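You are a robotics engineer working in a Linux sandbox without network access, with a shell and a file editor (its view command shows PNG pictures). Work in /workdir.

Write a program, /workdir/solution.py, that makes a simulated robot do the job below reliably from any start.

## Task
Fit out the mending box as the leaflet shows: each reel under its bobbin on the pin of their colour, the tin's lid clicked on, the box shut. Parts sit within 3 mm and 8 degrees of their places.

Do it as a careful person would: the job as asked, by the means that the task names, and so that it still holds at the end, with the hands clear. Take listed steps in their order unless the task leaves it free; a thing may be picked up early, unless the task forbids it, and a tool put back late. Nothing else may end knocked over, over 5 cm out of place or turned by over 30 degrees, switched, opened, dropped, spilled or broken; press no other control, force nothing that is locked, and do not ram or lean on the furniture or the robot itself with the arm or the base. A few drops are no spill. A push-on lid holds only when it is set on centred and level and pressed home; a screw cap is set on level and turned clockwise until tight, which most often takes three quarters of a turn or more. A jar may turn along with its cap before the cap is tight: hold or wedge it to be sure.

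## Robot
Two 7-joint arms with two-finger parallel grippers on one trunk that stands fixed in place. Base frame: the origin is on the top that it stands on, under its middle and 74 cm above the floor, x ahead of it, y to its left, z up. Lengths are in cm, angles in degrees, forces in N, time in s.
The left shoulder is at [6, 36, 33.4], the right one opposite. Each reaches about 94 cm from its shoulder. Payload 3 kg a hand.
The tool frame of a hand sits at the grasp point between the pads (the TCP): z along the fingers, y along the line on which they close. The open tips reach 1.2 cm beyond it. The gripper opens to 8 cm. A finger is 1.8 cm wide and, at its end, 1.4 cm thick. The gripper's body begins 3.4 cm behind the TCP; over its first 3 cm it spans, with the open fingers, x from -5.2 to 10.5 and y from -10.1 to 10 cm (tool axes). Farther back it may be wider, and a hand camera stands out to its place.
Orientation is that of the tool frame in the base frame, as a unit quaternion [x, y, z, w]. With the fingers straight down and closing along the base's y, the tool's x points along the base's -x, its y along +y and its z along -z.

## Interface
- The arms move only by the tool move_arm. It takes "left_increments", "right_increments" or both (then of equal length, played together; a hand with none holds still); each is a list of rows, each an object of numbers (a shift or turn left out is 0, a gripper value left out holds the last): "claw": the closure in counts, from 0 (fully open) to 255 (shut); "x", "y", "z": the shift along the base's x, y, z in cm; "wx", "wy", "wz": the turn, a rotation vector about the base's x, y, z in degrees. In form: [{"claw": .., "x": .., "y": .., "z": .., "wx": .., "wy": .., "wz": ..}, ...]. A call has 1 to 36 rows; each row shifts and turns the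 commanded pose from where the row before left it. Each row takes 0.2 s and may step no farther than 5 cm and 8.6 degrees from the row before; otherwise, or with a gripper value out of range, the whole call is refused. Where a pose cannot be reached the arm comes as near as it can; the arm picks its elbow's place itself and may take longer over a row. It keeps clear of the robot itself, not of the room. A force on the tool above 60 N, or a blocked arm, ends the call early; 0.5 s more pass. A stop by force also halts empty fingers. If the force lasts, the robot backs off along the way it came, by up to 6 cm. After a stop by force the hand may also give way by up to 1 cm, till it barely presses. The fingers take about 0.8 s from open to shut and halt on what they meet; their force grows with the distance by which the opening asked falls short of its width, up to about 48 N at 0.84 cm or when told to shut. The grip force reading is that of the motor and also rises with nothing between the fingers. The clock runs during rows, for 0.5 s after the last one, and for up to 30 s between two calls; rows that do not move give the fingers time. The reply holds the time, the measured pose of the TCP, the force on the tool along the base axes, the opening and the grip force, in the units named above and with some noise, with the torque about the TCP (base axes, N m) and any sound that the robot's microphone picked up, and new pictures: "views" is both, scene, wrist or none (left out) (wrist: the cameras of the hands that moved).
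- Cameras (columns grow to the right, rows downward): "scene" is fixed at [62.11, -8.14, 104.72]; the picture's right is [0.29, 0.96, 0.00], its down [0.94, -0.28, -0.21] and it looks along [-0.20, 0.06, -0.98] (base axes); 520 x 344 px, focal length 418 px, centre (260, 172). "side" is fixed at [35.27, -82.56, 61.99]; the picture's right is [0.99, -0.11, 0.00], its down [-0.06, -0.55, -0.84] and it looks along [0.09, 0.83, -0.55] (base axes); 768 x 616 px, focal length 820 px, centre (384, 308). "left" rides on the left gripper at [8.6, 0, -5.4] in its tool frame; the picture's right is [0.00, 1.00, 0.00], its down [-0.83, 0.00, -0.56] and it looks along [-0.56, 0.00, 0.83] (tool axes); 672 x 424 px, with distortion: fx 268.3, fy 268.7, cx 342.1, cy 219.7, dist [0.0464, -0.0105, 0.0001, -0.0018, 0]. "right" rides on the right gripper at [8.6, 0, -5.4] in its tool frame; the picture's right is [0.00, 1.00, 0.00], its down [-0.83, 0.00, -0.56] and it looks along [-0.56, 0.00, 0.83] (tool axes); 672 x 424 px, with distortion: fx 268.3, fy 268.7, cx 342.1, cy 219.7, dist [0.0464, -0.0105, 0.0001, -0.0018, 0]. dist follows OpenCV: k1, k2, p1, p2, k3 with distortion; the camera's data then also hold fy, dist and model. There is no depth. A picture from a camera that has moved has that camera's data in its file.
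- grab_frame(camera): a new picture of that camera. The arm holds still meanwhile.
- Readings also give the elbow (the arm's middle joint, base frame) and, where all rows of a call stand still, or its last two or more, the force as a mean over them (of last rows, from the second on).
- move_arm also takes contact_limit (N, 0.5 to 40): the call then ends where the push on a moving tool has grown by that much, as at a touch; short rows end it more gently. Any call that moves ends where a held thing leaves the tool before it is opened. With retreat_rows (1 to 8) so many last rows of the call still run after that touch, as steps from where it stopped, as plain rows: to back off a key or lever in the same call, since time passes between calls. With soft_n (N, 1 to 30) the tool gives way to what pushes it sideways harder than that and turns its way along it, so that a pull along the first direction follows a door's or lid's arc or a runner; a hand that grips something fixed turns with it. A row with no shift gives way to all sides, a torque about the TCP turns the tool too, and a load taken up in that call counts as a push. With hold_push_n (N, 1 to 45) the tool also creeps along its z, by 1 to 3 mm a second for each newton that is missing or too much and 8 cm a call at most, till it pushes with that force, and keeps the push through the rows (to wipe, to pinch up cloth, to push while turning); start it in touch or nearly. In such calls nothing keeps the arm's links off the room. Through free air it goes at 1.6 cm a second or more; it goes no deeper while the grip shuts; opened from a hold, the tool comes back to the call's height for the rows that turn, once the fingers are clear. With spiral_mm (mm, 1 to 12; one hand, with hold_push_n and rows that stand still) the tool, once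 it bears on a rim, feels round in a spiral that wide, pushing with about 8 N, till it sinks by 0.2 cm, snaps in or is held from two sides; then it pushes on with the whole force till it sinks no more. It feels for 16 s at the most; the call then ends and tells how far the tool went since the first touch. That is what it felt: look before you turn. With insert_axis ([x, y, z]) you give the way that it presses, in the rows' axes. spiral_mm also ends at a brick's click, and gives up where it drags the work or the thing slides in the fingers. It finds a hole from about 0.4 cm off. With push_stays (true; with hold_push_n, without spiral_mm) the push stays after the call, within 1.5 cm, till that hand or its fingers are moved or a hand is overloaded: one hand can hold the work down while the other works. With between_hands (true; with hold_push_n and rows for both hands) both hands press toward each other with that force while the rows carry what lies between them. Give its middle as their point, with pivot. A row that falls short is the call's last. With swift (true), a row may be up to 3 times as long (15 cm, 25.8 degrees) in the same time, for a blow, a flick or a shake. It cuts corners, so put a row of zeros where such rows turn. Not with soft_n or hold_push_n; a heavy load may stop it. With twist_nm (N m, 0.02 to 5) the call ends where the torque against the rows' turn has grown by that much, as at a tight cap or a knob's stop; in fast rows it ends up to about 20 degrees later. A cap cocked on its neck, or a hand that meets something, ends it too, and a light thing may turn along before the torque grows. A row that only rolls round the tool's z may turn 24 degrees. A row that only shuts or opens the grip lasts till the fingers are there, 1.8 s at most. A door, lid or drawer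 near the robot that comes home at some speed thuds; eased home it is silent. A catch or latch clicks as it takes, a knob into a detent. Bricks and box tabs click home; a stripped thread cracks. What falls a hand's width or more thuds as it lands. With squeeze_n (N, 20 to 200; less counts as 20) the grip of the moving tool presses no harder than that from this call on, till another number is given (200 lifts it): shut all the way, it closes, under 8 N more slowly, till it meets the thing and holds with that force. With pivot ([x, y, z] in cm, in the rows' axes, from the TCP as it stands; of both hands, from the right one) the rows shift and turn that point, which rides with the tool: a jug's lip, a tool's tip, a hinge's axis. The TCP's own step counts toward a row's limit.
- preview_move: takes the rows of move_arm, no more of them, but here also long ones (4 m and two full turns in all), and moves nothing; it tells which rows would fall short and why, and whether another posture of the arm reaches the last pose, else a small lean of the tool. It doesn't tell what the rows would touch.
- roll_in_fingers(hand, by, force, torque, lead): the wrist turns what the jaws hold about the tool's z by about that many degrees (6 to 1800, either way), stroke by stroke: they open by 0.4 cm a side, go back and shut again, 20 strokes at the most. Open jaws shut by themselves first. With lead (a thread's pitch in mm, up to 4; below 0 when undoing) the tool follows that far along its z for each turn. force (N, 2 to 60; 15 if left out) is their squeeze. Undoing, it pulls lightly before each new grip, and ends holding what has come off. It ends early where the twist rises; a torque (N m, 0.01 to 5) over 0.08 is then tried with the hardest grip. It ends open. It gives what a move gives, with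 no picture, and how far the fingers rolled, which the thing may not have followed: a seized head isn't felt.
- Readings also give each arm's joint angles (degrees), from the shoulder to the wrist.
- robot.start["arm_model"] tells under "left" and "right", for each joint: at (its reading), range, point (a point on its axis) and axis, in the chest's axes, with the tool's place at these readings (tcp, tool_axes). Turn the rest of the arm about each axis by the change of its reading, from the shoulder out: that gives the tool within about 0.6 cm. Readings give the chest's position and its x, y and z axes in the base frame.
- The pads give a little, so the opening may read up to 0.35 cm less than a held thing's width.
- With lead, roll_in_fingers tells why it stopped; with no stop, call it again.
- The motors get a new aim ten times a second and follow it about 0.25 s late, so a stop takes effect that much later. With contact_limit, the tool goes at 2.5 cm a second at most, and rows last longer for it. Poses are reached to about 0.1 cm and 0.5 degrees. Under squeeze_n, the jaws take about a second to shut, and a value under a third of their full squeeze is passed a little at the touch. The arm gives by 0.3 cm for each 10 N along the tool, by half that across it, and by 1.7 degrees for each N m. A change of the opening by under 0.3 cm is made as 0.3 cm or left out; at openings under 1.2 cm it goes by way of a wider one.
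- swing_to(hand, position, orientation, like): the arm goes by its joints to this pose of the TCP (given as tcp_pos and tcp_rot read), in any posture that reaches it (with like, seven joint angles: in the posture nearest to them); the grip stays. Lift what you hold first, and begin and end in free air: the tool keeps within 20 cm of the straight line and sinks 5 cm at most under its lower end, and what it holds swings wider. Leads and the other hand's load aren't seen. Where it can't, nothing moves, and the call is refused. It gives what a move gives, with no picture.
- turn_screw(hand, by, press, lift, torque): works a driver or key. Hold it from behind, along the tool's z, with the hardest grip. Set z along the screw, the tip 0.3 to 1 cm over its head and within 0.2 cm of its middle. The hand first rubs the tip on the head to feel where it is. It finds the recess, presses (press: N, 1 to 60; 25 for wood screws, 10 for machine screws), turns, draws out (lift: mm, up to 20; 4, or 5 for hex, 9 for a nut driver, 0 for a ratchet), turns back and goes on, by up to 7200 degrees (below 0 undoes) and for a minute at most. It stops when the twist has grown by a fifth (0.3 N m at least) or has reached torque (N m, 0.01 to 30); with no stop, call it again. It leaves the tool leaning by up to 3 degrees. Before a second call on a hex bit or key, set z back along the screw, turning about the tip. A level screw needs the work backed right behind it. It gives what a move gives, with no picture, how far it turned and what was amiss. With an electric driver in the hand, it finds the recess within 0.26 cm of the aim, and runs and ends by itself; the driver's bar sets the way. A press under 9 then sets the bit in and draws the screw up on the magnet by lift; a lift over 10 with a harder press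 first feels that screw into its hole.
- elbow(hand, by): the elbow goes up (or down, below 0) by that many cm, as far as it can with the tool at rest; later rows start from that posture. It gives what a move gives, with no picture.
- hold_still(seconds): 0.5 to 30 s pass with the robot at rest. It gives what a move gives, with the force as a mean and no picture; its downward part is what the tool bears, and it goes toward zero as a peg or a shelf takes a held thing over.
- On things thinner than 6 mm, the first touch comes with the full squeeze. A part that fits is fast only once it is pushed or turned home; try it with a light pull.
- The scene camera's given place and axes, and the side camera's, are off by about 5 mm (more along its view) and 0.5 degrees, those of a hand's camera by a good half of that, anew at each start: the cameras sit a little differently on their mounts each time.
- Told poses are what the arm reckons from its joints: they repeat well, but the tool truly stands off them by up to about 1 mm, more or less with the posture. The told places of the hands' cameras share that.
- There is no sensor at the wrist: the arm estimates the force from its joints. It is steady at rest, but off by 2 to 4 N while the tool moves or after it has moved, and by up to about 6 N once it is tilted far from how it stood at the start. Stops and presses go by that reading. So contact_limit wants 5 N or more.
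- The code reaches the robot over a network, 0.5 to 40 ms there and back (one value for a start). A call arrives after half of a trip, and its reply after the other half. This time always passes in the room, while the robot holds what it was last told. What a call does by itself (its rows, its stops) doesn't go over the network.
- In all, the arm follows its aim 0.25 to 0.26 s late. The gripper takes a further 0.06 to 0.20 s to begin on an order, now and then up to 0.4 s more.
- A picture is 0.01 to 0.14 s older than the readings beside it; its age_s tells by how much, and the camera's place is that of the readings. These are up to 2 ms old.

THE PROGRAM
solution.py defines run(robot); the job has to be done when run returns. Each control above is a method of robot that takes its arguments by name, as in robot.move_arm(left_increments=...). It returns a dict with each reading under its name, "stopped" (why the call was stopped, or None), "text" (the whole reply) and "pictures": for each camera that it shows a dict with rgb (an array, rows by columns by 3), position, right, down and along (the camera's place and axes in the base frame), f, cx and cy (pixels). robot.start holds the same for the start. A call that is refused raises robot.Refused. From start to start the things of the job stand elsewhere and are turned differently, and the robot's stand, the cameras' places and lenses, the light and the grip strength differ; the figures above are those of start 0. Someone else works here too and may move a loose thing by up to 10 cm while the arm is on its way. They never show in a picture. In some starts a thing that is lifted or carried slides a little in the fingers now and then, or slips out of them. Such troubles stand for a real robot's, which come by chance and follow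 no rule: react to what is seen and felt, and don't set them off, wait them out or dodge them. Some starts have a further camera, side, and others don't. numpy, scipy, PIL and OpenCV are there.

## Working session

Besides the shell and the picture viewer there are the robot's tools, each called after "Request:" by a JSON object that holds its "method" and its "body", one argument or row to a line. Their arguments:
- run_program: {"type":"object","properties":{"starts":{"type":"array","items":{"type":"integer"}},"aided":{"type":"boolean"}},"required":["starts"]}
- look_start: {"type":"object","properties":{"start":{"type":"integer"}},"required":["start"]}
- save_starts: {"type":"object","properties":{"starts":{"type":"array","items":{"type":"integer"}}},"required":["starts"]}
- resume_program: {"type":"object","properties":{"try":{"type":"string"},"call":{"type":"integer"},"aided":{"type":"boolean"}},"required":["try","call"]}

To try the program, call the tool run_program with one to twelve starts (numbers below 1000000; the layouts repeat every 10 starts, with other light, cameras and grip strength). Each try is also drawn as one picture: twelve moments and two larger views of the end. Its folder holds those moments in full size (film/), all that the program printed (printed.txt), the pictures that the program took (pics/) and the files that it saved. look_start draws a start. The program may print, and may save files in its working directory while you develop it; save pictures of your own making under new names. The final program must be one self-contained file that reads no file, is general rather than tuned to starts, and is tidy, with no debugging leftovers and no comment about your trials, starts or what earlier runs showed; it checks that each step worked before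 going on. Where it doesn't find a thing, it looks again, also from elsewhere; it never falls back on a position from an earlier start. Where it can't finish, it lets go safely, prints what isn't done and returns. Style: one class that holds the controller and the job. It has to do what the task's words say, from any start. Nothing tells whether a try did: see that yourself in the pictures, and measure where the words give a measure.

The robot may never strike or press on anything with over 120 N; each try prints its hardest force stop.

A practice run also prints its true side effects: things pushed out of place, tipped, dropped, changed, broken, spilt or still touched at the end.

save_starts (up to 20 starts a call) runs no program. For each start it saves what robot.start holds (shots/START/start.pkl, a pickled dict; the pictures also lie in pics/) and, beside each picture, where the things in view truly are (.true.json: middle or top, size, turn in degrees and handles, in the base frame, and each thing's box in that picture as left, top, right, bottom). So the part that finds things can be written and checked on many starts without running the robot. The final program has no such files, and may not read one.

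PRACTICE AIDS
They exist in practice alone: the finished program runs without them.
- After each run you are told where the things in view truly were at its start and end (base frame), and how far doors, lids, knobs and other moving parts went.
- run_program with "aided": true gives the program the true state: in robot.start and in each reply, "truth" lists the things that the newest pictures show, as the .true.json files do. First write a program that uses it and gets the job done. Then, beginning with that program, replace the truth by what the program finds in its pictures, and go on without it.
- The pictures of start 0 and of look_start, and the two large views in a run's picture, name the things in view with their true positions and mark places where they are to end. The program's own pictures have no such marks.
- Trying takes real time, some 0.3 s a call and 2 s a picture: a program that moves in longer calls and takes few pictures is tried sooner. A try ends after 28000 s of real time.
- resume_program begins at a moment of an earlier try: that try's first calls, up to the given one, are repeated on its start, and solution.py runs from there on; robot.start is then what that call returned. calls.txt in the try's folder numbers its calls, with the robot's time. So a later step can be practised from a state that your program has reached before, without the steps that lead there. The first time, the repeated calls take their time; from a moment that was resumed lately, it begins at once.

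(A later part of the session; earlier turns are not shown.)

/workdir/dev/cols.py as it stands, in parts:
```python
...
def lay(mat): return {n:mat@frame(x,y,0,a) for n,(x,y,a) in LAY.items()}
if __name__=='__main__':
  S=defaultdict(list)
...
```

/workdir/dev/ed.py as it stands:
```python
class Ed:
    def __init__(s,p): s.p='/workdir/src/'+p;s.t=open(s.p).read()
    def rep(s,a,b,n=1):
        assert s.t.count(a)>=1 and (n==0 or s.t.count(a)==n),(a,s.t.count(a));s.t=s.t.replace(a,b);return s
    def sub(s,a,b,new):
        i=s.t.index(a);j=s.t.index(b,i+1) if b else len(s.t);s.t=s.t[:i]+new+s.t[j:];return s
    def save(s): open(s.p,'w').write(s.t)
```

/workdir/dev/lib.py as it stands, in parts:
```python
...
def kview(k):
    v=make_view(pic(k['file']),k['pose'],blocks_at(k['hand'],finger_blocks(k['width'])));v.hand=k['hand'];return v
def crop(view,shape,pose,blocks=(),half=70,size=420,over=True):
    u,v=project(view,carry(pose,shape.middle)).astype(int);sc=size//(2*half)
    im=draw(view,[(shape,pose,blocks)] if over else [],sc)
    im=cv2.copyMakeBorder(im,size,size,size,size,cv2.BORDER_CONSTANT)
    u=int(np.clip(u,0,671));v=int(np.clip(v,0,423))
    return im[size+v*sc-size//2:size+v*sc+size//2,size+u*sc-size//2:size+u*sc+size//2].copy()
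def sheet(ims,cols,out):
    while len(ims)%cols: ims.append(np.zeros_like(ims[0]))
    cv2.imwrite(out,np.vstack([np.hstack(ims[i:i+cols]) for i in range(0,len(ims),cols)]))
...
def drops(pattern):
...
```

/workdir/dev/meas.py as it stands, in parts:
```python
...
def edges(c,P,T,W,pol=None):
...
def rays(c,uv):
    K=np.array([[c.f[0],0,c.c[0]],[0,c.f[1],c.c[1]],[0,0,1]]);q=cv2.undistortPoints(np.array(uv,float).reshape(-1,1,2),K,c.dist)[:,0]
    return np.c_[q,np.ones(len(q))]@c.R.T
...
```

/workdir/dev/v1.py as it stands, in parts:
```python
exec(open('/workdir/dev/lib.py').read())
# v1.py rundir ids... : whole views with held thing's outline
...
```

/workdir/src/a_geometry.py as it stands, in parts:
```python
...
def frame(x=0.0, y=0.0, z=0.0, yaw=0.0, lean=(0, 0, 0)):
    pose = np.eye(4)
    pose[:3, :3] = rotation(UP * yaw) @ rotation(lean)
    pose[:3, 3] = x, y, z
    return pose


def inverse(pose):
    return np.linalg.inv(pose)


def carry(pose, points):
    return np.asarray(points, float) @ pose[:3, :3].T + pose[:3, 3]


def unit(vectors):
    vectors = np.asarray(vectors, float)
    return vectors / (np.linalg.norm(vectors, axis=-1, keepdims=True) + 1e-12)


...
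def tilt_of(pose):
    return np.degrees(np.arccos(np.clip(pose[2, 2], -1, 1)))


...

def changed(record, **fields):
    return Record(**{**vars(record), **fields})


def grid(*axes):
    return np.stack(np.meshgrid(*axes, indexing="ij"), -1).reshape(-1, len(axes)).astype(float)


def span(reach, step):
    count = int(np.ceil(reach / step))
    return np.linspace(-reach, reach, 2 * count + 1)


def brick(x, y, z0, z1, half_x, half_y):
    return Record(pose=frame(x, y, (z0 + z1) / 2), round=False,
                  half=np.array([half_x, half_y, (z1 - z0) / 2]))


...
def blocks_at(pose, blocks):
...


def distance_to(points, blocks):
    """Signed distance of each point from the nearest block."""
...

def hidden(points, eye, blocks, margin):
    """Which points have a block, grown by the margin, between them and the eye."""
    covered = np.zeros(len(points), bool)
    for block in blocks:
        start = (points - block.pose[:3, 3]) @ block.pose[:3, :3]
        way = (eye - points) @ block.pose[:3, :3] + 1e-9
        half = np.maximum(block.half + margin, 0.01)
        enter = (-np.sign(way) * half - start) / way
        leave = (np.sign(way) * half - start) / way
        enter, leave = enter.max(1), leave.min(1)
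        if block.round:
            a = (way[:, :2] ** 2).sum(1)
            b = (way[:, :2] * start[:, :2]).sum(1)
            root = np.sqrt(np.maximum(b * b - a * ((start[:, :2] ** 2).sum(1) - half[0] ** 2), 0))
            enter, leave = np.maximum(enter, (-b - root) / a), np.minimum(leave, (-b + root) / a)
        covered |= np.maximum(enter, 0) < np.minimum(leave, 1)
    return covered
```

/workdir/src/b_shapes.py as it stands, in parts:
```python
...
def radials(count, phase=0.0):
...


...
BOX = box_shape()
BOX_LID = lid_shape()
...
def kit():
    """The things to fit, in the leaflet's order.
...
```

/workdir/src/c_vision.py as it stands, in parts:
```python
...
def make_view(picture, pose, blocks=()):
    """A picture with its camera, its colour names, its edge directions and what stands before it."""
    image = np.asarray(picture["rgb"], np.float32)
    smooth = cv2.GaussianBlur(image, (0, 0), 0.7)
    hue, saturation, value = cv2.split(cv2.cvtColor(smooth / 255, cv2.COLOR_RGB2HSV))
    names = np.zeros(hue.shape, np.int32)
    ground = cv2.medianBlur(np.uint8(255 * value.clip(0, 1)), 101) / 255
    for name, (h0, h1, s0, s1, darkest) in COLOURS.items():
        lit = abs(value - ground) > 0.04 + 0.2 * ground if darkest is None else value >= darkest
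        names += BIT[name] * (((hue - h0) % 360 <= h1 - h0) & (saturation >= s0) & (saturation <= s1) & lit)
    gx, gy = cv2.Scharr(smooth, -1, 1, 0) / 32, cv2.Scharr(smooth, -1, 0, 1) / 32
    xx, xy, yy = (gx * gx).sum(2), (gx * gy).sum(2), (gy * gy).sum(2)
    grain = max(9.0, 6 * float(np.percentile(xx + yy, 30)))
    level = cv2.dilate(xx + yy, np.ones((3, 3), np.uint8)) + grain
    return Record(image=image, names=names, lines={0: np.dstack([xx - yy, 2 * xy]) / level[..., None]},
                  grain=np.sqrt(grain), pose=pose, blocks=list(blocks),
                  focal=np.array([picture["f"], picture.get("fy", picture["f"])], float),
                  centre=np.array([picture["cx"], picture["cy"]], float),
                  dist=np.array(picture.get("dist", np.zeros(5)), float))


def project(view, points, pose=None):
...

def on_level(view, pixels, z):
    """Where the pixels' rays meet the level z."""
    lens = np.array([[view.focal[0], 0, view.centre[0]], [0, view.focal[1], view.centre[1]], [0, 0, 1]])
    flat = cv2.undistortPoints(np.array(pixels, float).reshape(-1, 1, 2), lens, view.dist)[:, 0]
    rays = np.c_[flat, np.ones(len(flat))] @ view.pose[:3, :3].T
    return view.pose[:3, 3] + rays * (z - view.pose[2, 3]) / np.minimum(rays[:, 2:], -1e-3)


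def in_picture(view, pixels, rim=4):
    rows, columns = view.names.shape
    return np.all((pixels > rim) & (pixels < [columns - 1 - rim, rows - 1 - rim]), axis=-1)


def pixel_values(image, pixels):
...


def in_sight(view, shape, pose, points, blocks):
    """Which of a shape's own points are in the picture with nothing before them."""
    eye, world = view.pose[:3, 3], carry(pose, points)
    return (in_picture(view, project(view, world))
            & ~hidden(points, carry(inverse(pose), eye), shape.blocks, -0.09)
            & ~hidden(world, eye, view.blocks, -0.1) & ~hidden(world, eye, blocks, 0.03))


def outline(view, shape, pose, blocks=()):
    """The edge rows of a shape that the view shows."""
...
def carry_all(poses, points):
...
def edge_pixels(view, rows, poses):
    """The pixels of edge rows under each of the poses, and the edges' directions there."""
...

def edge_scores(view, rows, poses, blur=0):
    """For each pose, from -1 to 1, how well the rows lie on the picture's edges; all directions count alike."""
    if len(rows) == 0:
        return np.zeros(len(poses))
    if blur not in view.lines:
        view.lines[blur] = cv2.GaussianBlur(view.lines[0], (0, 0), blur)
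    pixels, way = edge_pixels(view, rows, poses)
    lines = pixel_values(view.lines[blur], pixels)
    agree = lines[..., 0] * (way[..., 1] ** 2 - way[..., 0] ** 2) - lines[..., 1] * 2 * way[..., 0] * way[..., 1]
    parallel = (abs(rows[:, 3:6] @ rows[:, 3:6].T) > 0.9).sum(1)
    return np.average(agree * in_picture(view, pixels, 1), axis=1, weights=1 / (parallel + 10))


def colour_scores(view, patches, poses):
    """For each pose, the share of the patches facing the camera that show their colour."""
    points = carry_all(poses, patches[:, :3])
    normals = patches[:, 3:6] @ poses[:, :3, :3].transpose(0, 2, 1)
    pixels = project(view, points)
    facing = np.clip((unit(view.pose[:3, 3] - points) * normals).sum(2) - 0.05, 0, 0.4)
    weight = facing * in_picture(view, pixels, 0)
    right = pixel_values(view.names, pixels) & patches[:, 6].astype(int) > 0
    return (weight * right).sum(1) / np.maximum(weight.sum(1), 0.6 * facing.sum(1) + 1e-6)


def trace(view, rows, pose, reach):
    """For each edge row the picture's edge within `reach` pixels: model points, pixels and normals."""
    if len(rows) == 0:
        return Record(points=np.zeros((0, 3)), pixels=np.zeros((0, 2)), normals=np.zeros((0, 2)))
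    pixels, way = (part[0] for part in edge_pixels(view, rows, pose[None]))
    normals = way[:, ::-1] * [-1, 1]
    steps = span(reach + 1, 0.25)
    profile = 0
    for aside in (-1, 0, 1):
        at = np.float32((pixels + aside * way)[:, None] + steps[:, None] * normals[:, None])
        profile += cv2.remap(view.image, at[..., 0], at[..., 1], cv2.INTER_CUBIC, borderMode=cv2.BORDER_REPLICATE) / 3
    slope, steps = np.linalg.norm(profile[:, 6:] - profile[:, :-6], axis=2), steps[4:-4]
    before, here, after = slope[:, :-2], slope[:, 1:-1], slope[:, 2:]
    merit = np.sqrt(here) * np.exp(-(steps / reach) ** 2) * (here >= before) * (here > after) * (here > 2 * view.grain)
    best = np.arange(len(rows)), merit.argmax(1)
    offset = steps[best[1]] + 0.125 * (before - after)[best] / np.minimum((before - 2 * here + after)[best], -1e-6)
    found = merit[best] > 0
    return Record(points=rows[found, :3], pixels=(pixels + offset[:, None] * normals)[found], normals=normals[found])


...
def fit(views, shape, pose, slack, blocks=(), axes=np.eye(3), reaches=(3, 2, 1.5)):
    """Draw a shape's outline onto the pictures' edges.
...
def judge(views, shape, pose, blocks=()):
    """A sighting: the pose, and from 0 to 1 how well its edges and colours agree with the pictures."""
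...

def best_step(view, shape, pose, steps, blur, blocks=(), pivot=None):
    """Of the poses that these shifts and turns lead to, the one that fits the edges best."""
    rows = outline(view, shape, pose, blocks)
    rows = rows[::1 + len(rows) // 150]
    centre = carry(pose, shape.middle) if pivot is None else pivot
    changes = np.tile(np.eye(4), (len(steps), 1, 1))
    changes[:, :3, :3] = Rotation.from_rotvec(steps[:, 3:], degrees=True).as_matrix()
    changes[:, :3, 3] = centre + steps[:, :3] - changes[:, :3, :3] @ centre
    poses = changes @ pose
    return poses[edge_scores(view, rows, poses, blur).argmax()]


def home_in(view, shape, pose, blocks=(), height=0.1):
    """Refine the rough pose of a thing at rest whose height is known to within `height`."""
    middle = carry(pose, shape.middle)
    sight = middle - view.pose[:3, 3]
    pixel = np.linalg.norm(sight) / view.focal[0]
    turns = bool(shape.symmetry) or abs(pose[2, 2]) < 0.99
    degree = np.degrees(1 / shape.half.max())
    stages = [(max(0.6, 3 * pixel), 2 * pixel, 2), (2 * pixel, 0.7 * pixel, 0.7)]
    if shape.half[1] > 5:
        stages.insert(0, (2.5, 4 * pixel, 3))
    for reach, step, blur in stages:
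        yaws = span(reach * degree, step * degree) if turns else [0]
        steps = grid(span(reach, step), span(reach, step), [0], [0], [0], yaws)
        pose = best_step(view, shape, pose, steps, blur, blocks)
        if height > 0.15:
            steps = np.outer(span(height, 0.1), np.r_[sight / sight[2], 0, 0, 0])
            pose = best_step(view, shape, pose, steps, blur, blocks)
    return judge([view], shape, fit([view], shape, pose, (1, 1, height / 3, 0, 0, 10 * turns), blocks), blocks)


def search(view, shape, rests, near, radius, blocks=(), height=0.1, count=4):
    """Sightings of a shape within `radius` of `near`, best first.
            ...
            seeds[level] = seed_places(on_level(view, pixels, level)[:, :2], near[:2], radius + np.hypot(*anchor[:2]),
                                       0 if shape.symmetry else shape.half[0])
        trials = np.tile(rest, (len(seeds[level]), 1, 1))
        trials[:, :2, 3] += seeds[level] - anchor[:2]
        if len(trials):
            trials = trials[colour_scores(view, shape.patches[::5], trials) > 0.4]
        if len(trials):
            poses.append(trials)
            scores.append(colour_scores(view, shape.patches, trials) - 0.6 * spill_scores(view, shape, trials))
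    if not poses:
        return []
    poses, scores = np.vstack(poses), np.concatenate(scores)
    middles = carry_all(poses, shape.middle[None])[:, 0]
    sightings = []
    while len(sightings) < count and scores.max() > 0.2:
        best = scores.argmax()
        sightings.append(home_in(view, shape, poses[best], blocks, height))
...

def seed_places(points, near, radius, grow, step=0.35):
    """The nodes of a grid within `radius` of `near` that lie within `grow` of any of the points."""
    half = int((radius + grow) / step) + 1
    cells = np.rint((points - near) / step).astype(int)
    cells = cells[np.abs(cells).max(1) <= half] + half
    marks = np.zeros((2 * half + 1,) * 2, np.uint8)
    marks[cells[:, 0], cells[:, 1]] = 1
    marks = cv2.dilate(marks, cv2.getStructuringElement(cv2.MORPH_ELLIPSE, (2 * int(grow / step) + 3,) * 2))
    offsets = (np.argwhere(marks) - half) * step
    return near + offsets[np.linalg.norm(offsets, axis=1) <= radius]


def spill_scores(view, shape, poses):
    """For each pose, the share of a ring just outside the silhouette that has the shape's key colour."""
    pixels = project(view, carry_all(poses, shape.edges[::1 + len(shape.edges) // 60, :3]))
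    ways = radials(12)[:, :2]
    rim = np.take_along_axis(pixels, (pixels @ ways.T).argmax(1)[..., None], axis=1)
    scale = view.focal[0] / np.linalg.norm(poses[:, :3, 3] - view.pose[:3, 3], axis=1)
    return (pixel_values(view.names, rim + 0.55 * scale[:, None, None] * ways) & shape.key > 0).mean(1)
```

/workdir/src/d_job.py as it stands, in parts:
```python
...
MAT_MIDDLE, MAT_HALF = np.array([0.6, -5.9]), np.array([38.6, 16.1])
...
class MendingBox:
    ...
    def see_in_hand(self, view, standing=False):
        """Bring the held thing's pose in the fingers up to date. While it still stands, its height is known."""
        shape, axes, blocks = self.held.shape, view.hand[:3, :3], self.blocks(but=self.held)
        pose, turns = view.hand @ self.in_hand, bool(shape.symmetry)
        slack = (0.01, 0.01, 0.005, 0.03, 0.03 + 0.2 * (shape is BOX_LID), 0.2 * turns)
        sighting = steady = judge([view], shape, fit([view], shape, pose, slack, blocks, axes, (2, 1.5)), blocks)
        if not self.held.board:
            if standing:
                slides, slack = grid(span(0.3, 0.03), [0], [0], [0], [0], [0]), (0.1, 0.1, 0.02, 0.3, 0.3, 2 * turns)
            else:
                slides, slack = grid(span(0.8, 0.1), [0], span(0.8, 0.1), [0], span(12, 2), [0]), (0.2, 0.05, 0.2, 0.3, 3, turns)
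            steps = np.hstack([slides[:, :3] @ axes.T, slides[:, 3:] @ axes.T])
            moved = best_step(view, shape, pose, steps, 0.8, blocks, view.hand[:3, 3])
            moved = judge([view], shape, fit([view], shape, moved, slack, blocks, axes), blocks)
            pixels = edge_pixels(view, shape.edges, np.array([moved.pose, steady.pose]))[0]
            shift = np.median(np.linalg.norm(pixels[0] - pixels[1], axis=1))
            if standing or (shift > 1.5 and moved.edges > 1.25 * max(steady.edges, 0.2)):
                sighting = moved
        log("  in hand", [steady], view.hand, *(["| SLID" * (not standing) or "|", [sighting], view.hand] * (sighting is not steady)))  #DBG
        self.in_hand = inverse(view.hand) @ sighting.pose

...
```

View /workdir/dev/a.png

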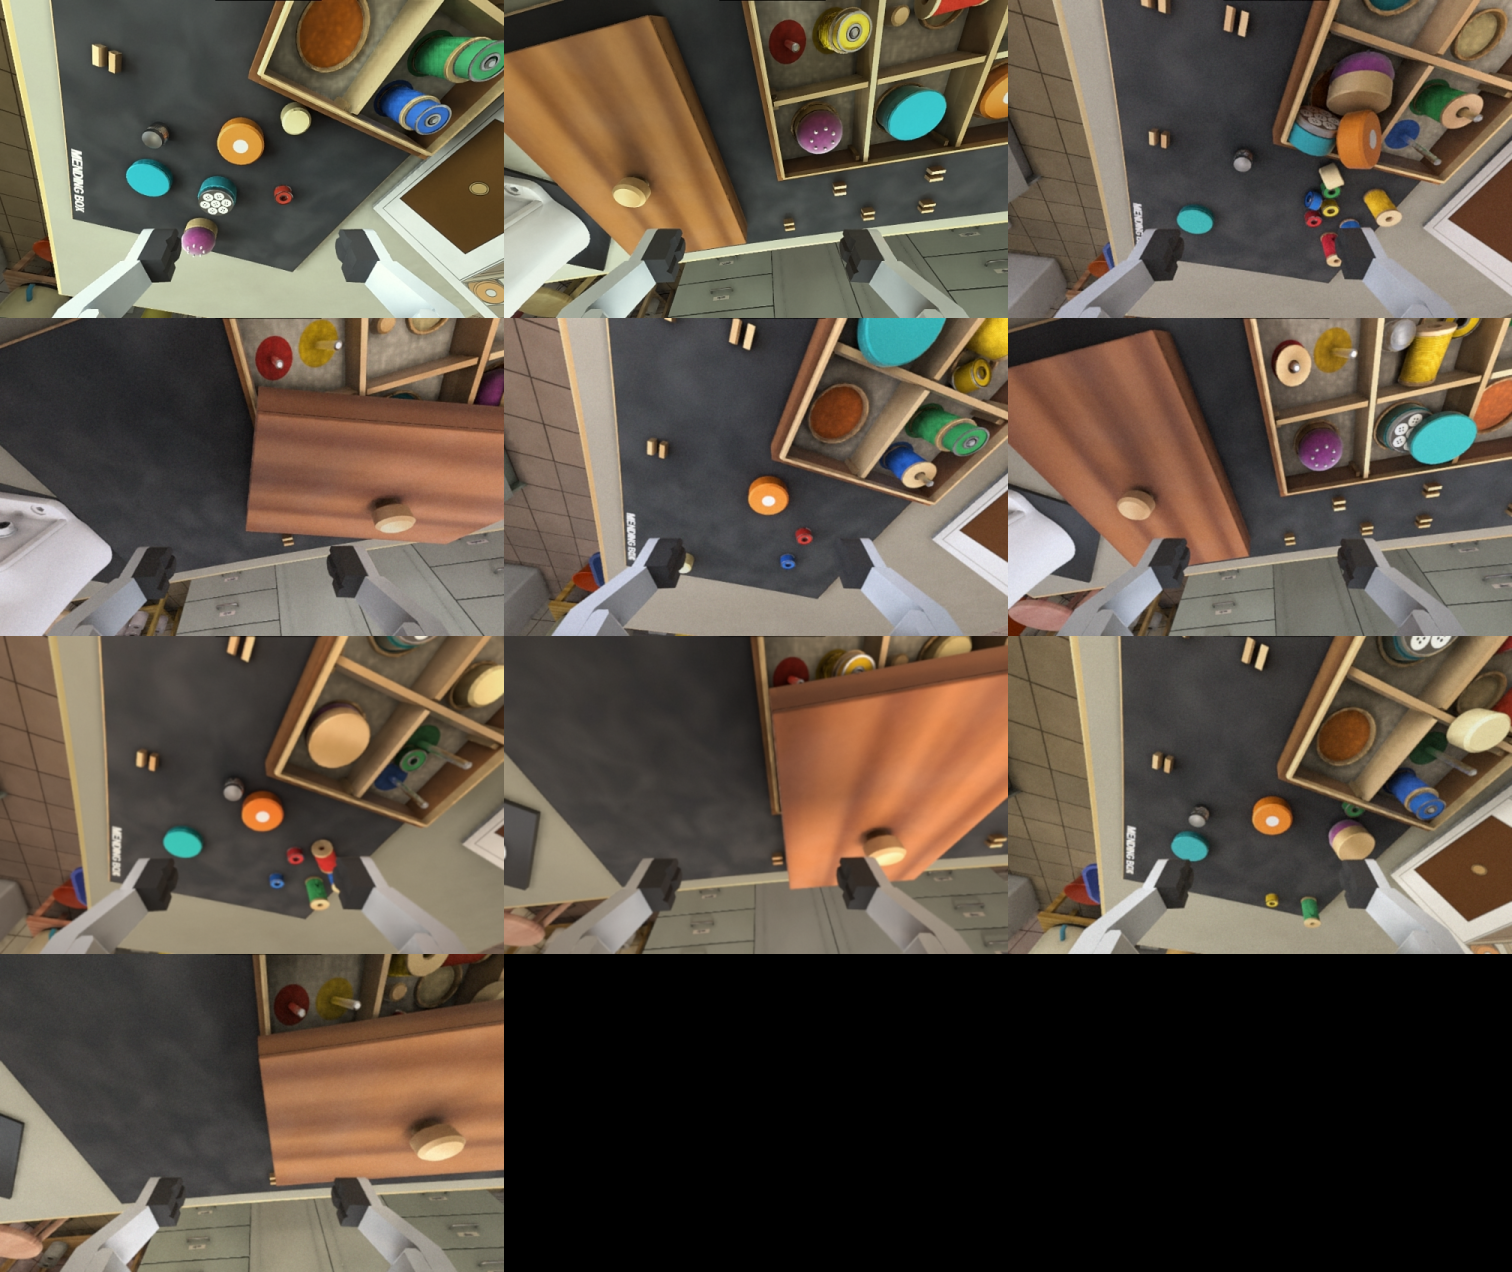

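```bash
cd /workdir && cat > /tmp/e3.py <<'EOF'
exec(open('/workdir/dev/ed.py').read())
g=Ed('a_geometry.py')
g.sub('def hidden(','', '''def free_way(eye, points, blocks, margin):
    """The share of the way from the eye to each point that lies before the first block, grown by the margin."""
    share = np.ones(len(points))
    for block in blocks:
        start = (eye - block.pose[:3, 3]) @ block.pose[:3, :3]
        way = (points - eye) @ block.pose[:3, :3] + 1e-9
        half = np.maximum(block.half + margin, 0.01)
        enter = ((-np.sign(way) * half - start) / way).max(1)
        leave = ((np.sign(way) * half - start) / way).min(1)
        if block.round:
            a, b = (way[:, :2] ** 2).sum(1), way[:, :2] @ start[:2]
            root = np.sqrt(np.maximum(b * b - a * (start[:2] @ start[:2] - half[0] ** 2), 0))
            enter, leave = np.maximum(enter, (-b - root) / a), np.minimum(leave, (-b + root) / a)
        share = np.where(np.maximum(enter, 0) < leave, np.minimum(share, enter), share)
    return share


''')
g.rep('''def changed(''','''def nudged_all(poses, steps, pivot):
    """Like `nudged`, for many poses or many steps at once."""
    centres = poses[..., :3, :3] @ pivot + poses[..., :3, 3]
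    changes = np.tile(np.eye(4), (len(steps), 1, 1))
    changes[:, :3, :3] = Rotation.from_rotvec(steps[:, 3:], degrees=True).as_matrix()
    changes[:, :3, 3] = centres + steps[:, :3] - (changes[:, :3, :3] @ centres[..., None])[..., 0]
    return changes @ poses


def changed(''')
g.save()
v=Ed('c_vision.py')
v.rep('''    return (in_picture(view, project(view, world))
            & ~hidden(points, carry(inverse(pose), eye), shape.blocks, -0.09)
            & ~hidden(world, eye, view.blocks, -0.1) & ~hidden(world, eye, blocks, 0.03))
''','''    free = (free_way(carry(inverse(pose), eye), points, shape.blocks, -0.09),
            free_way(eye, world, view.blocks, -0.1), free_way(eye, world, blocks, 0.03))
    return in_picture(view, project(view, world)) & (np.min(free, axis=0) == 1)
''')
v.rep("pose=pose, blocks=list(blocks),","pose=pose, blocks=list(blocks), depth=np.full((1, 1), np.inf),")
v.sub('def on_level','def in_picture','''def rays(view, pixels):
    lens = np.array([[view.focal[0], 0, view.centre[0]], [0, view.focal[1], view.centre[1]], [0, 0, 1]])
    flat = cv2.undistortPoints(np.array(pixels, float).reshape(-1, 1, 2), lens, view.dist)[:, 0]
    return unit(np.c_[flat, np.ones(len(flat))]) @ view.pose[:3, :3].T


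def on_level(view, pixels, z):
    """Where the pixels' rays meet the level z."""
    ways = rays(view, pixels)
    return view.pose[:3, 3] + ways * (z - view.pose[2, 3]) / np.minimum(ways[:, 2:], -1e-3)


def with_depth(view, blocks):
    """The view with, for every third pixel, the distance to the first of the blocks."""
    rows, columns = (np.arange(0, size, 3) for size in view.names.shape)
    eye = view.pose[:3, 3]
    depth = 100 * free_way(eye, eye + 100 * rays(view, grid(rows, columns)[:, ::-1]), view.blocks + blocks, 0)
    return changed(view, depth=depth.reshape(len(rows), -1))


''')
v.sub('def colour_scores','def trace','''def colour_scores(views, patches, poses):
    """For each pose, the share of the patches in sight that show their colour."""
    points = carry_all(poses, patches[:, :3])
    normals = patches[:, 3:6] @ poses[:, :3, :3].transpose(0, 2, 1)
    right = seen = turned_to = 0
    for view in views:
        pixels, sight = project(view, points), view.pose[:3, 3] - points
        distance = np.linalg.norm(sight, axis=2)
        facing = np.clip((sight * normals).sum(2) / distance - 0.05, 0, 0.4)
        weight = facing * in_picture(view, pixels, 0) * (distance < pixel_values(view.depth, pixels / 3))
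        right += (weight * (pixel_values(view.names, pixels) & patches[:, 6].astype(int) > 0)).sum(1)
        seen, turned_to = seen + weight.sum(1), turned_to + facing.sum(1)
    return right / np.maximum(seen, 0.6 / np.sqrt(len(views)) * turned_to + 1e-6)


''')
v.rep("colour_scores(view, ","colour_scores([view], ",0)
v.sub('def best_step','def home_in','''def best_of(views, shape, pose, poses, blur, blocks=()):
    """Of some poses near a given one, the one that fits the edges best."""
    scores = 0
    for view in views:
        rows = outline(view, shape, pose, blocks)
        scores += len(rows) * edge_scores(view, rows[::1 + len(rows) // 150], poses, blur)
    return poses[scores.argmax()]


''')
v.rep("pose = best_step(view, shape, pose, steps, blur, blocks)","pose = best_of([view], shape, pose, nudged_all(pose, steps, shape.middle), blur, blocks)",2)
v.rep('''def seed_places(''','''def scatter(shape, poses, spread, dice):
    """The poses, each shifted and turned at random so that the shape's rim moves by about `spread`."""
    levers = np.sqrt((shape.half ** 2).sum() - shape.half ** 2)
    steps = dice.normal(0, spread, (len(poses), 6)) * dice.random((len(poses), 1))
    turns = np.degrees(steps[:, 3:] / levers) * [1, 1, bool(shape.symmetry)]
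    return nudged_all(poses, np.c_[steps[:, :3], (poses[:, :3, :3] @ turns[..., None])[..., 0]], shape.middle)


def polish(views, shape, pose, blocks, spread=0.4):
    """Refine, in all six ways, a pose that may be off by about `spread`."""
    dice = np.random.default_rng(0)
    blocks = [block for block in blocks if distance_to(pose[:3, 3], [block]) < shape.half.max() + 7]
    for reach in np.geomspace(spread, 0.12, 5):
        poses = scatter(shape, np.tile(pose, (250, 1, 1)), reach, dice)
        pose = best_of(views, shape, pose, poses, min(round(0.5 + 4 * reach, 1), 4), blocks)
    return judge(views, shape, fit(views, shape, pose, (0.3, 0.3, 0.3, 8, 8, 8), blocks), blocks)


def hunt(views, shape, near, turns, blocks, count=12):
    """Sightings, best first, of a thing that may lie at any height near a place on the ground, turned anyhow.

    Poses are drawn where two views show its key colour, bred by their colours, and then judged by their edges.
    """
    dice, views = np.random.default_rng(0), [with_depth(view, blocks) for view in views]
    places = near + grid(span(20, 0.5), span(20, 0.5), np.arange(0, 6 + shape.height, 0.5))
    votes = 0
    for view in views:
        pixels = project(view, places)
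        free = np.linalg.norm(places - view.pose[:3, 3], axis=1) < pixel_values(view.depth, pixels / 3)
        votes += free & in_picture(view, pixels) & (pixel_values(view.names, pixels) & shape.key > 0)
    if votes.max() < 2:
        return []
    poses = dice.choice(turns, 40000)
    poses[:, :3, 3] = dice.choice(places[votes > 1], len(poses)) - poses[:, :3, :3] @ shape.anchor
    poses = poses[np.argsort(-colour_scores(views, shape.patches[::5], poses))[:6000]]
    size = np.sqrt(shape.half.max())
    for kept, spread in ((200, 0.6), (80, 0.5), (40, 0.3), (count, 0)):
        spills = np.mean([spill_scores(view, shape, poses) for view in views], axis=0)
        scores = colour_scores(views, shape.patches, poses) - 0.6 * spills
        marks = np.c_[carry_all(poses, shape.middle[None])[:, 0] / size, 1.5 * poses[:, :3, 2]]
        leaders = []
        for _ in range(kept):
            leaders.append(scores.argmax())
            scores -= np.linalg.norm(marks - marks[leaders[-1]], axis=1) < 1
        poses = poses[leaders]
        if spread:
            poses = np.vstack([poses, scatter(shape, np.repeat(poses, 3000 // kept, axis=0), spread * size, dice)])
    sightings = [polish(views, shape, pose, blocks, 0.35 * size) for pose in poses]
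    return sorted(sightings, key=lambda sighting: -sighting.score)


def seed_places(''')
v.save()
Ed('d_job.py').rep('''            steps = np.hstack([slides[:, :3] @ axes.T, slides[:, 3:] @ axes.T])
            moved = best_step(view, shape, pose, steps, 0.8, blocks, view.hand[:3, 3])
''','''            moved = best_of([view], shape, pose, view.hand @ nudged_all(np.eye(4), slides, np.zeros(3)) @ self.in_hand, 0.8, blocks)
''').save()
EOF
python3 /tmp/e3.py; cat > dev/t7.py <<'EOF'
exec(open('/workdir/dev/lib.py').read())
cv2.setNumThreads(1)
D=drops('runs/008_*')
def case(i):
    d,n,ks,tr=D[i];T={t.name:t for t in kit()};k=ks[0];t=T[n]
    blocks=blocks_at(k['box'],BOX.blocks+[brick(0,0,-2,0,12.8,8.3)])+blocks_at(k['mat'],[brick(0,0,-5,-.6,90,90),brick(*MAT_MIDDLE,-5,0,*MAT_HALF)])
    for o in T.values():
        if o is not t and o.name not in k['lost']: blocks+=blocks_at(k['box']@o.home if o.name in k['done'] else k['poses'][o.name],o.shape.blocks)
    views=[kview(k) for k in ks];t0=time.time()
    turns=np.tile(np.eye(4),(3000,1,1));turns[:,:3,:3]=Rotation.random(3000,random_state=0).as_matrix()
    if t.shape is BOX_LID: turns=np.array([frame(yaw=y,lean=(a,b,0)) for y,a,b in grid(range(0,180,4),span(18,6),span(12,6))])
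    S=hunt(views,t.shape,np.r_[k['hand'][:2,3],k['mat'][2,3]],turns,blocks)
    out=f'{i} {n} {time.time()-t0:.0f}s'
    if not S: return out+' none',np.zeros((280,560,3),np.uint8)
    m=lambda s:carry(s.pose,t.shape.middle)
    s=S[0];out+=f' e{s.edges:.2f} c{s.colours:.2f} n{s.seen} tilt {tilt_of(s.pose):.0f}'
    if tr: out+=f'/{tr["tilt"]} err {np.linalg.norm(m(s)-tr["centre"]):.2f}'
    out+=f' gap {distance_to(carry(s.pose,t.shape.edges[:,:3]),blocks).min():.2f}'
    out+=' next '+' '.join(f'{o.score:.2f}' for o in [o for o in S if np.linalg.norm(m(o)-m(s))>.6 or abs(o.pose[:3,2]@s.pose[:3,2])<.9][:1])
    vs=sorted(views,key=lambda v:-len(outline(v,t.shape,s.pose,blocks)))[:2]
    return out,np.hstack([crop(v,t.shape,s.pose,blocks,140 if t.shape is BOX_LID else 70,280) for v in vs])
if __name__=='__main__':
    import multiprocessing as mp
    ids=[int(a) for a in sys.argv[1:]] or range(len(D))
    R=mp.Pool(2).map(case,ids,1)
    for o,_ in R: print(o)
    sheet([cv2.putText(im,str(i),(3,18),0,.6,(0,255,255),2) for i,(_,im) in zip(ids,R)][:12],3,'dev/a.png')
EOF
OMP_NUM_THREADS=1 OPENBLAS_NUM_THREADS=1 timeout 570 python3 dev/t7.py
```

```text
0 red reel 5s e0.62 c0.99 n464 tilt 90/90 err 0.10 gap -0.06 next 0.19
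1 red bobbin 4s e0.55 c1.00 n382 tilt 177/0 err 0.05 gap -0.03 next 0.24
2 wax cake 4s e0.64 c0.97 n376 tilt 179/0 err 0.10 gap -0.06 next 0.19
3 box's lid 5s e0.68 c1.00 n764 tilt 0 gap 0.05 next 0.24
4 red reel 4s e0.60 c1.00 n358 tilt 1/0 err 0.06 gap 0.06 next 0.26
5 yellow reel 4s e0.56 c1.00 n52 tilt 6/0 err 17.05 gap -2.50 next 0.43
6 blue reel 5s e0.68 c0.99 n596 tilt 0/0 err 0.07 gap 0.09 next 0.35
7 red bobbin 4s e0.60 c1.00 n355 tilt 178/0 err 0.06 gap -0.03 next 0.23
8 yellow bobbin 4s e0.69 c0.89 n444 tilt 180/0 err 0.07 gap -0.02 next 0.22
9 blue bobbin 3s e0.41 c0.89 n481 tilt 90/90 err 0.07 gap 0.08 next 0.15
10 thimble 4s e0.14 c0.21 n373 tilt 126/0 err 5.05 gap -0.60 next 0.02
11 wax cake 3s e0.08 c0.94 n150 tilt 130/90 err 21.43 gap 0.17 next 0.06
12 pincushion 5s e0.53 c0.98 n411 tilt 107/108 err 0.14 gap -0.25 next 0.21
13 button tin 4s e0.53 c0.84 n56 tilt 132/83 err 12.09 gap -2.50 next 0.39
14 tape measure 4s e0.26 c0.95 n215 tilt 149/53 err 20.99 gap -0.13 next 0.17
15 tin's lid 4s e0.78 c1.00 n208 tilt 179 gap -0.01 next 0.45
16 box's lid 6s e0.30 c0.57 n283 tilt 42 gap -2.43 next 0.15
17 red reel 5s e0.59 c1.00 n293 tilt 1/0 err 0.11 gap 0.01 next 0.31
18 yellow reel 5s e0.52 c0.95 n525 tilt 82/98 err 0.05 gap -0.03 next 0.17
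19 red bobbin 4s e0.62 c0.99 n387 tilt 178/0 err 0.14 gap 0.02 next 0.24
20 yellow bobbin 4s e0.37 c0.98 n339 tilt 40/23 err 3.03 gap 0.98 next 0.27
21 green bobbin 4s e0.58 c0.97 n381 tilt 179/0 err 0.07 gap -0.07 next 0.28
22 blue bobbin 4s e0.72 c0.96 n511 tilt 179/0 err 0.13 gap 0.01 next 0.18
23 tape measure 5s e0.43 c0.81 n471 tilt 142/0 err 0.24 gap -0.81 next 0.34
24 tin's lid 5s e0.67 c0.99 n199 tilt 170 gap -0.04 next 0.44
25 box's lid 5s e0.22 c0.97 n343 tilt 37 gap -2.44 next 0.14
26 red reel 5s e0.65 c0.99 n491 tilt 90/90 err 0.11 gap 0.07 next 0.12
27 green reel 5s e0.67 c0.99 n595 tilt 179/0 err 0.15 gap 0.05 next 0.27
28 green bobbin 4s e0.23 c0.98 n118 tilt 128/0 err 1.99 gap -1.02 next 0.22
29 blue bobbin 3s e0.22 c0.99 n163 tilt 40/0 err 19.80 gap -1.00 next 0.22
30 thimble 4s e0.19 c0.59 n187 tilt 78/0 err 3.85 gap -0.90 next 0.05
31 pincushion 5s e0.66 c1.00 n38 tilt 50/171 err 13.07 gap -2.49 next 0.42
32 button tin 4s e0.88 c1.00 n22 tilt 173/0 err 29.50 gap -1.48 next 0.48
33 tape measure 5s e0.77 c0.97 n627 tilt 0/0 err 0.15 gap 0.04 next 0.48
34 tin's lid 4s e0.82 c1.00 n214 tilt 180 gap -0.02 next 0.53
35 box's lid 5s e0.17 c1.00 n264 tilt 9 gap -2.47 next 0.15
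36 red reel 5s e0.60 c0.95 n359 tilt 87/87 err 0.10 gap -0.03 next 0.27
37 yellow reel 5s e0.20 c0.81 n194 tilt 149/0 err 5.28 gap -1.00 next 0.14
38 green reel 5s e0.63 c1.00 n480 tilt 1/0 err 0.10 gap 0.09 next 0.31
39 red bobbin 4s e0.22 c0.97 n96 tilt 129/90 err 9.24 gap -1.00 next 0.21
40 yellow bobbin 3s e0.64 c0.99 n194 tilt 3/0 err 0.14 gap -0.05 next 0.42
41 green bobbin 4s e0.35 c1.00 n71 tilt 30/0 err 9.64 gap -1.25 next 0.14
42 wax cake 3s e0.42 c1.00 n93 tilt 50/0 err 16.81 gap -1.91 next 0.38
43 pincushion 5s e0.71 c0.99 n450 tilt 169/170 err 0.17 gap 0.05 next 0.40
44 button tin 4s e0.75 c1.00 n101 tilt 176/0 err 29.21 gap -1.19 next 0.61
45 tape measure 5s e0.31 c1.00 n176 tilt 175/0 err 11.00 gap -1.00 next 0.26
46 tin's lid 4s e0.71 c1.00 n223 tilt 2 gap 0.02 next 0.55
47 box's lid 5s e0.10 c0.98 n224 tilt 4 gap -2.19 next 0.09
```

```bash
cd /workdir && cat > /tmp/e4.py <<'EOF'
exec(open('/workdir/dev/ed.py').read())
v=Ed('c_vision.py')
v.sub('def spill_scores','', '''def rim_scores(view, shape, poses, blur=2):
    """For each pose, how well its silhouette lies on edges, and how much key colour spills beyond it."""
    creases = shape.edges[shape.edges[:, 5] == 0, :3]
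    pixels = project(view, carry_all(poses, creases[::1 + len(creases) // 90]))
    ways = radials(16)[:, :2]
    rim = np.take_along_axis(pixels, (pixels @ ways.T).argmax(1)[..., None], axis=1)
    distance = np.linalg.norm(carry_all(poses, shape.middle[None]) - view.pose[:3, 3], axis=2)
    beyond = pixel_values(view.names, rim + 0.55 * view.focal[0] / distance[..., None] * ways)
    edges = agreement(view, rim, ways[:, ::-1] * [-1, 1], blur) * (distance < pixel_values(view.depth, rim / 3))
    return edges.mean(1), (beyond & shape.key > 0).mean(1)


''')
v.rep("0.6 * spill_scores(view, shape, trials))","0.6 * rim_scores(view, shape, trials)[1])")
v.sub('def edge_scores','def colour_scores','''def agreement(view, pixels, way, blur):
    """From -1 to 1, how clearly the picture has an edge along `way` at each pixel."""
    if blur not in view.lines:
        view.lines[blur] = cv2.GaussianBlur(view.lines[0], (0, 0), blur)
    lines = pixel_values(view.lines[blur], pixels) * in_picture(view, pixels, 1)[..., None]
    return lines[..., 0] * (way[..., 1] ** 2 - way[..., 0] ** 2) - lines[..., 1] * 2 * way[..., 0] * way[..., 1]


def edge_scores(view, rows, poses, blur=0):
    """For each pose, how well the rows lie on the picture's edges; all directions count alike."""
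    if len(rows) == 0:
        return np.zeros(len(poses))
    parallel = (abs(rows[:, 3:6] @ rows[:, 3:6].T) > 0.9).sum(1)
    return np.average(agreement(view, *edge_pixels(view, rows, poses), blur), axis=1, weights=1 / (parallel + 10))


''')
v.sub('def hunt(','def seed_places','''def overlaps(shape, poses, blocks):
    """For each pose, how deep the shape lies in the blocks."""
    points = shape.edges[::1 + len(shape.edges) // 16, :3]
    core = shape.half.min() - distance_to(carry_all(poses, shape.middle[None]), blocks)
    return np.c_[-distance_to(carry_all(poses, points), blocks), core - 0.5].max(1).clip(0)


def hunt(views, shape, near, turns, blocks, solids, count=24):
    """Sightings, best first, of a thing that may lie at any height near a place on the ground, turned anyhow.

    Poses are drawn where two views show its key colour, bred by colour and silhouette, and judged by their edges.
    """
    dice, views = np.random.default_rng(0), [with_depth(view, blocks) for view in views]
    places = near + grid(span(20, 0.5), span(20, 0.5), np.arange(0, 6 + shape.height, 0.5))
    votes = 0
    for view in views:
        pixels = project(view, places)
        free = np.linalg.norm(places - view.pose[:3, 3], axis=1) < pixel_values(view.depth, pixels / 3)
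        votes += (free & in_picture(view, pixels)) * np.where(pixel_values(view.names, pixels) & shape.key, 1, -0.6)
    if votes.max() <= 1:
        return []
    poses = dice.choice(turns, 60000)
    poses[:, :3, 3] = dice.choice(places[votes > 1], len(poses)) - poses[:, :3, :3] @ shape.anchor
    poses[:, :3, 3] += dice.uniform(-0.3, 0.3, (len(poses), 3))
    poses = poses[np.argsort(-colour_scores(views, shape.patches[::5], poses))[:12000]]
    size = np.sqrt(shape.half.max())
    for kept, spread in ((300, 0.6), (150, 0.5), (60, 0.4), (40, 0.3), (count, 0)):
        edges, spills = np.mean([rim_scores(view, shape, poses) for view in views], axis=0)
        scores = colour_scores(views, shape.patches, poses) + 2 * edges - 0.4 * spills - 0.5 * overlaps(shape, poses, solids)
        marks = np.c_[carry_all(poses, shape.middle[None])[:, 0] / size, 1.5 * poses[:, :3, 2]]
        leaders = []
        for _ in range(kept):
            leaders.append(scores.argmax())
            apart = marks - marks[leaders[-1]]
            scores -= (np.linalg.norm(apart, axis=1) < 1) + 0.03 * (np.linalg.norm(apart[:, :3], axis=1) < 1.5)
        poses = poses[leaders]
        if spread:
            poses = np.vstack([poses, scatter(shape, np.repeat(poses, 4000 // kept, axis=0), spread * size, dice)])
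    sightings = [polish(views, shape, pose, blocks, 0.35 * size) for pose in poses]
    for sighting in sightings:
        depth = overlaps(shape, sighting.pose[None], solids)[0]
        sighting.score *= min(1, sighting.seen / 200) ** 0.5 * np.clip(1.5 - 2 * depth, 0, 1)
    return sorted(sightings, key=lambda sighting: -sighting.score)


''')
v.save()
EOF
python3 /tmp/e4.py; python3 - <<'EOF'
p='/workdir/dev/t7.py';s=open(p).read()
s=s.replace("turns,blocks)\n","turns,blocks,[b for b in blocks if not(b.round and (b.half[0]<.7 or b.half[2]<.3))])\n")
s=s.replace("    for o in T.values():","    blocks+=blocks_at(k['mat'] @ frame(-3, 12, lean=(-29, 0, 0)), [brick(0, 10, -5, 33, 32, 10)])\n    for o in T.values():")
s=s.replace("    if t.shape is BOX_LID: turns","    turns=np.vstack([turns[:600],[frame(yaw=y,lean=(a,0,0)) for y,a in grid(range(0,360,3),(0,0,90,90,90,180))]])\n    if t.shape is BOX_LID: turns")
s=s.replace("f' e{s.edges:.2f} c{s.colours:.2f}","f' s{s.score:.2f} c{s.colours:.2f}")
s=s.replace("    for o,_ in R: print(o)","""    import re
    good=[]
    for o,_ in R:
        m=re.search(r'tilt (\\d+)/(\\d+) err ([\\d.]+)',o)
        if m and float(m[3])<.25 and (abs(int(m[1])-int(m[2]))<7 or abs(180-int(m[1])-int(m[2]))<7 and re.search('reel|bobbin|wax',o)): good.append(o.split()[0]+':'+re.search(r' s(\\S+)',o)[1]+'/'+o.split()[-1])
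        else: print(o)
    print('good',*good)""")
open(p,'w').write(s)
EOF
OMP_NUM_THREADS=1 OPENBLAS_NUM_THREADS=1 timeout 578 python3 dev/t7.py
```

```text
2 wax cake 9s s0.24 c0.99 n124 tilt 46/0 err 14.71 gap -0.17 next 0.18
3 box's lid 12s s0.14 c0.72 n414 tilt 29 gap 0.53 next 0.12
11 wax cake 9s s0.18 c1.00 n181 tilt 144/90 err 26.00 gap -0.31 next 0.13
15 tin's lid 10s s0.76 c1.00 n218 tilt 180 gap 0.00 next 0.25
16 box's lid 11s s0.29 c0.87 n722 tilt 15 gap -0.02 next 0.10
24 tin's lid 10s s0.67 c0.99 n195 tilt 170 gap -0.03 next 0.40
25 box's lid 11s s0.30 c1.00 n766 tilt 1 gap 0.10 next 0.12
31 pincushion 10s s0.23 c0.99 n93 tilt 121/171 err 14.54 gap -0.20 next 0.21
34 tin's lid 9s s0.81 c1.00 n217 tilt 180 gap -0.01 next 0.40
35 box's lid 12s s0.71 c1.00 n720 tilt 14 gap 0.03 next 0.14
46 tin's lid 9s s0.75 c1.00 n203 tilt 3 gap -0.04 next 0.34
47 box's lid 12s s0.19 c0.90 n655 tilt 3 gap -0.14 next 0.13
good 0:0.60/0.15 1:0.55/0.25 4:0.61/0.21 5:0.54/0.20 6:0.67/0.13 7:0.61/0.26 8:0.62/0.14 9:0.37/0.17 10:0.53/0.23 12:0.54/0.22 13:0.38/0.25 14:0.64/0.27 17:0.58/0.30 18:0.50/0.15 19:0.63/0.20 20:0.50/0.34 21:0.56/0.13 22:0.69/0.19 23:0.77/0.24 26:0.65/0.24 27:0.66/0.16 28:0.45/0.26 29:0.66/0.21 30:0.53/0.17 32:0.36/0.24 33:0.75/0.48 36:0.58/0.22 37:0.44/0.21 38:0.63/0.14 39:0.31/0.21 40:0.63/0.29 41:0.50/0.32 42:0.57/0.34 43:0.71/0.40 44:0.35/0.20 45:0.76/0.42
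```

```bash
cd /workdir && cat > /tmp/e5.py <<'EOF'
exec(open('/workdir/dev/ed.py').read())
v=Ed('c_vision.py')
v.rep('''    edges = agreement(view, rim, ways[:, ::-1] * [-1, 1], blur) * (distance < pixel_values(view.depth, rim / 3))
    return edges.mean(1), (beyond & shape.key > 0).mean(1)
''','''    chords = np.roll(rim, 1, axis=1) - rim
    on_rim = rim + np.multiply.outer([0.2, 0.5, 0.8], chords)
    edges = agreement(view, on_rim, unit(chords), blur) * (distance < pixel_values(view.depth, on_rim / 3) + shape.half[0] / 3)
    return (np.average(edges.mean(0), axis=1, weights=np.linalg.norm(chords, axis=2) + 1e-6),
            (beyond & shape.key > 0).mean(1))
''')
v.rep('''        votes += (free & in_picture(view, pixels)) * np.where(pixel_values(view.names, pixels) & shape.key, 1, -0.6)
    if votes.max() <= 1:
        return []
''','''        key = np.float32(view.names & shape.key > 0)
        spots = key * (2.2 - cv2.blur(key, (int(45 * shape.half[0]),) * 2)) - 0.6
        votes += (free & in_picture(view, pixels)) * pixel_values(spots, pixels)
    odds = (votes - 1).clip(0, 2) ** 2 + 1e-9
''')
v.rep("dice.choice(places[votes > 1], len(poses))","dice.choice(places, len(poses), p=odds / odds.sum())")
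v.rep('''    size = np.sqrt(shape.half.max())
''','''    size = np.sqrt(shape.half.max())
    blur = round(1.7 * size)
''')
v.rep("np.mean([rim_scores(view, shape, poses) for","np.mean([rim_scores(view, shape, poses, blur) for").rep("+ 2 * edges -","+ blur * edges -")
v.rep("np.geomspace(spread, 0.12, 5)","np.geomspace(spread, 0.12, int(3 + 7 * spread))")
v.save()
EOF
python3 /tmp/e5.py; OMP_NUM_THREADS=1 OPENBLAS_NUM_THREADS=1 timeout 578 python3 dev/t7.py 2 3 11 16 25 31 35 47 9 10 13 30 32 39 42 28
```

```text
3 box's lid 17s s0.68 c1.00 n764 tilt 0 gap 0.05 next 0.16
16 box's lid 17s s0.65 c1.00 n707 tilt 18 gap 0.07 next 0.17
25 box's lid 16s s0.72 c1.00 n648 tilt 0 gap 0.02 next 0.09
31 pincushion 13s s0.19 c0.96 n151 tilt 121/171 err 13.29 gap -0.13 next 0.18
35 box's lid 18s s0.41 c0.99 n682 tilt 17 gap -0.09 next 0.16
47 box's lid 17s s0.67 c1.00 n684 tilt 11 gap 0.06 next 0.21
good 2:0.68/0.36 11:0.48/0.32 9:0.37/0.18 10:0.50/0.26 13:0.35/0.17 30:0.53/0.24 32:0.34/0.25 39:0.33/0.21 42:0.58/0.33 28:0.45/0.22
```

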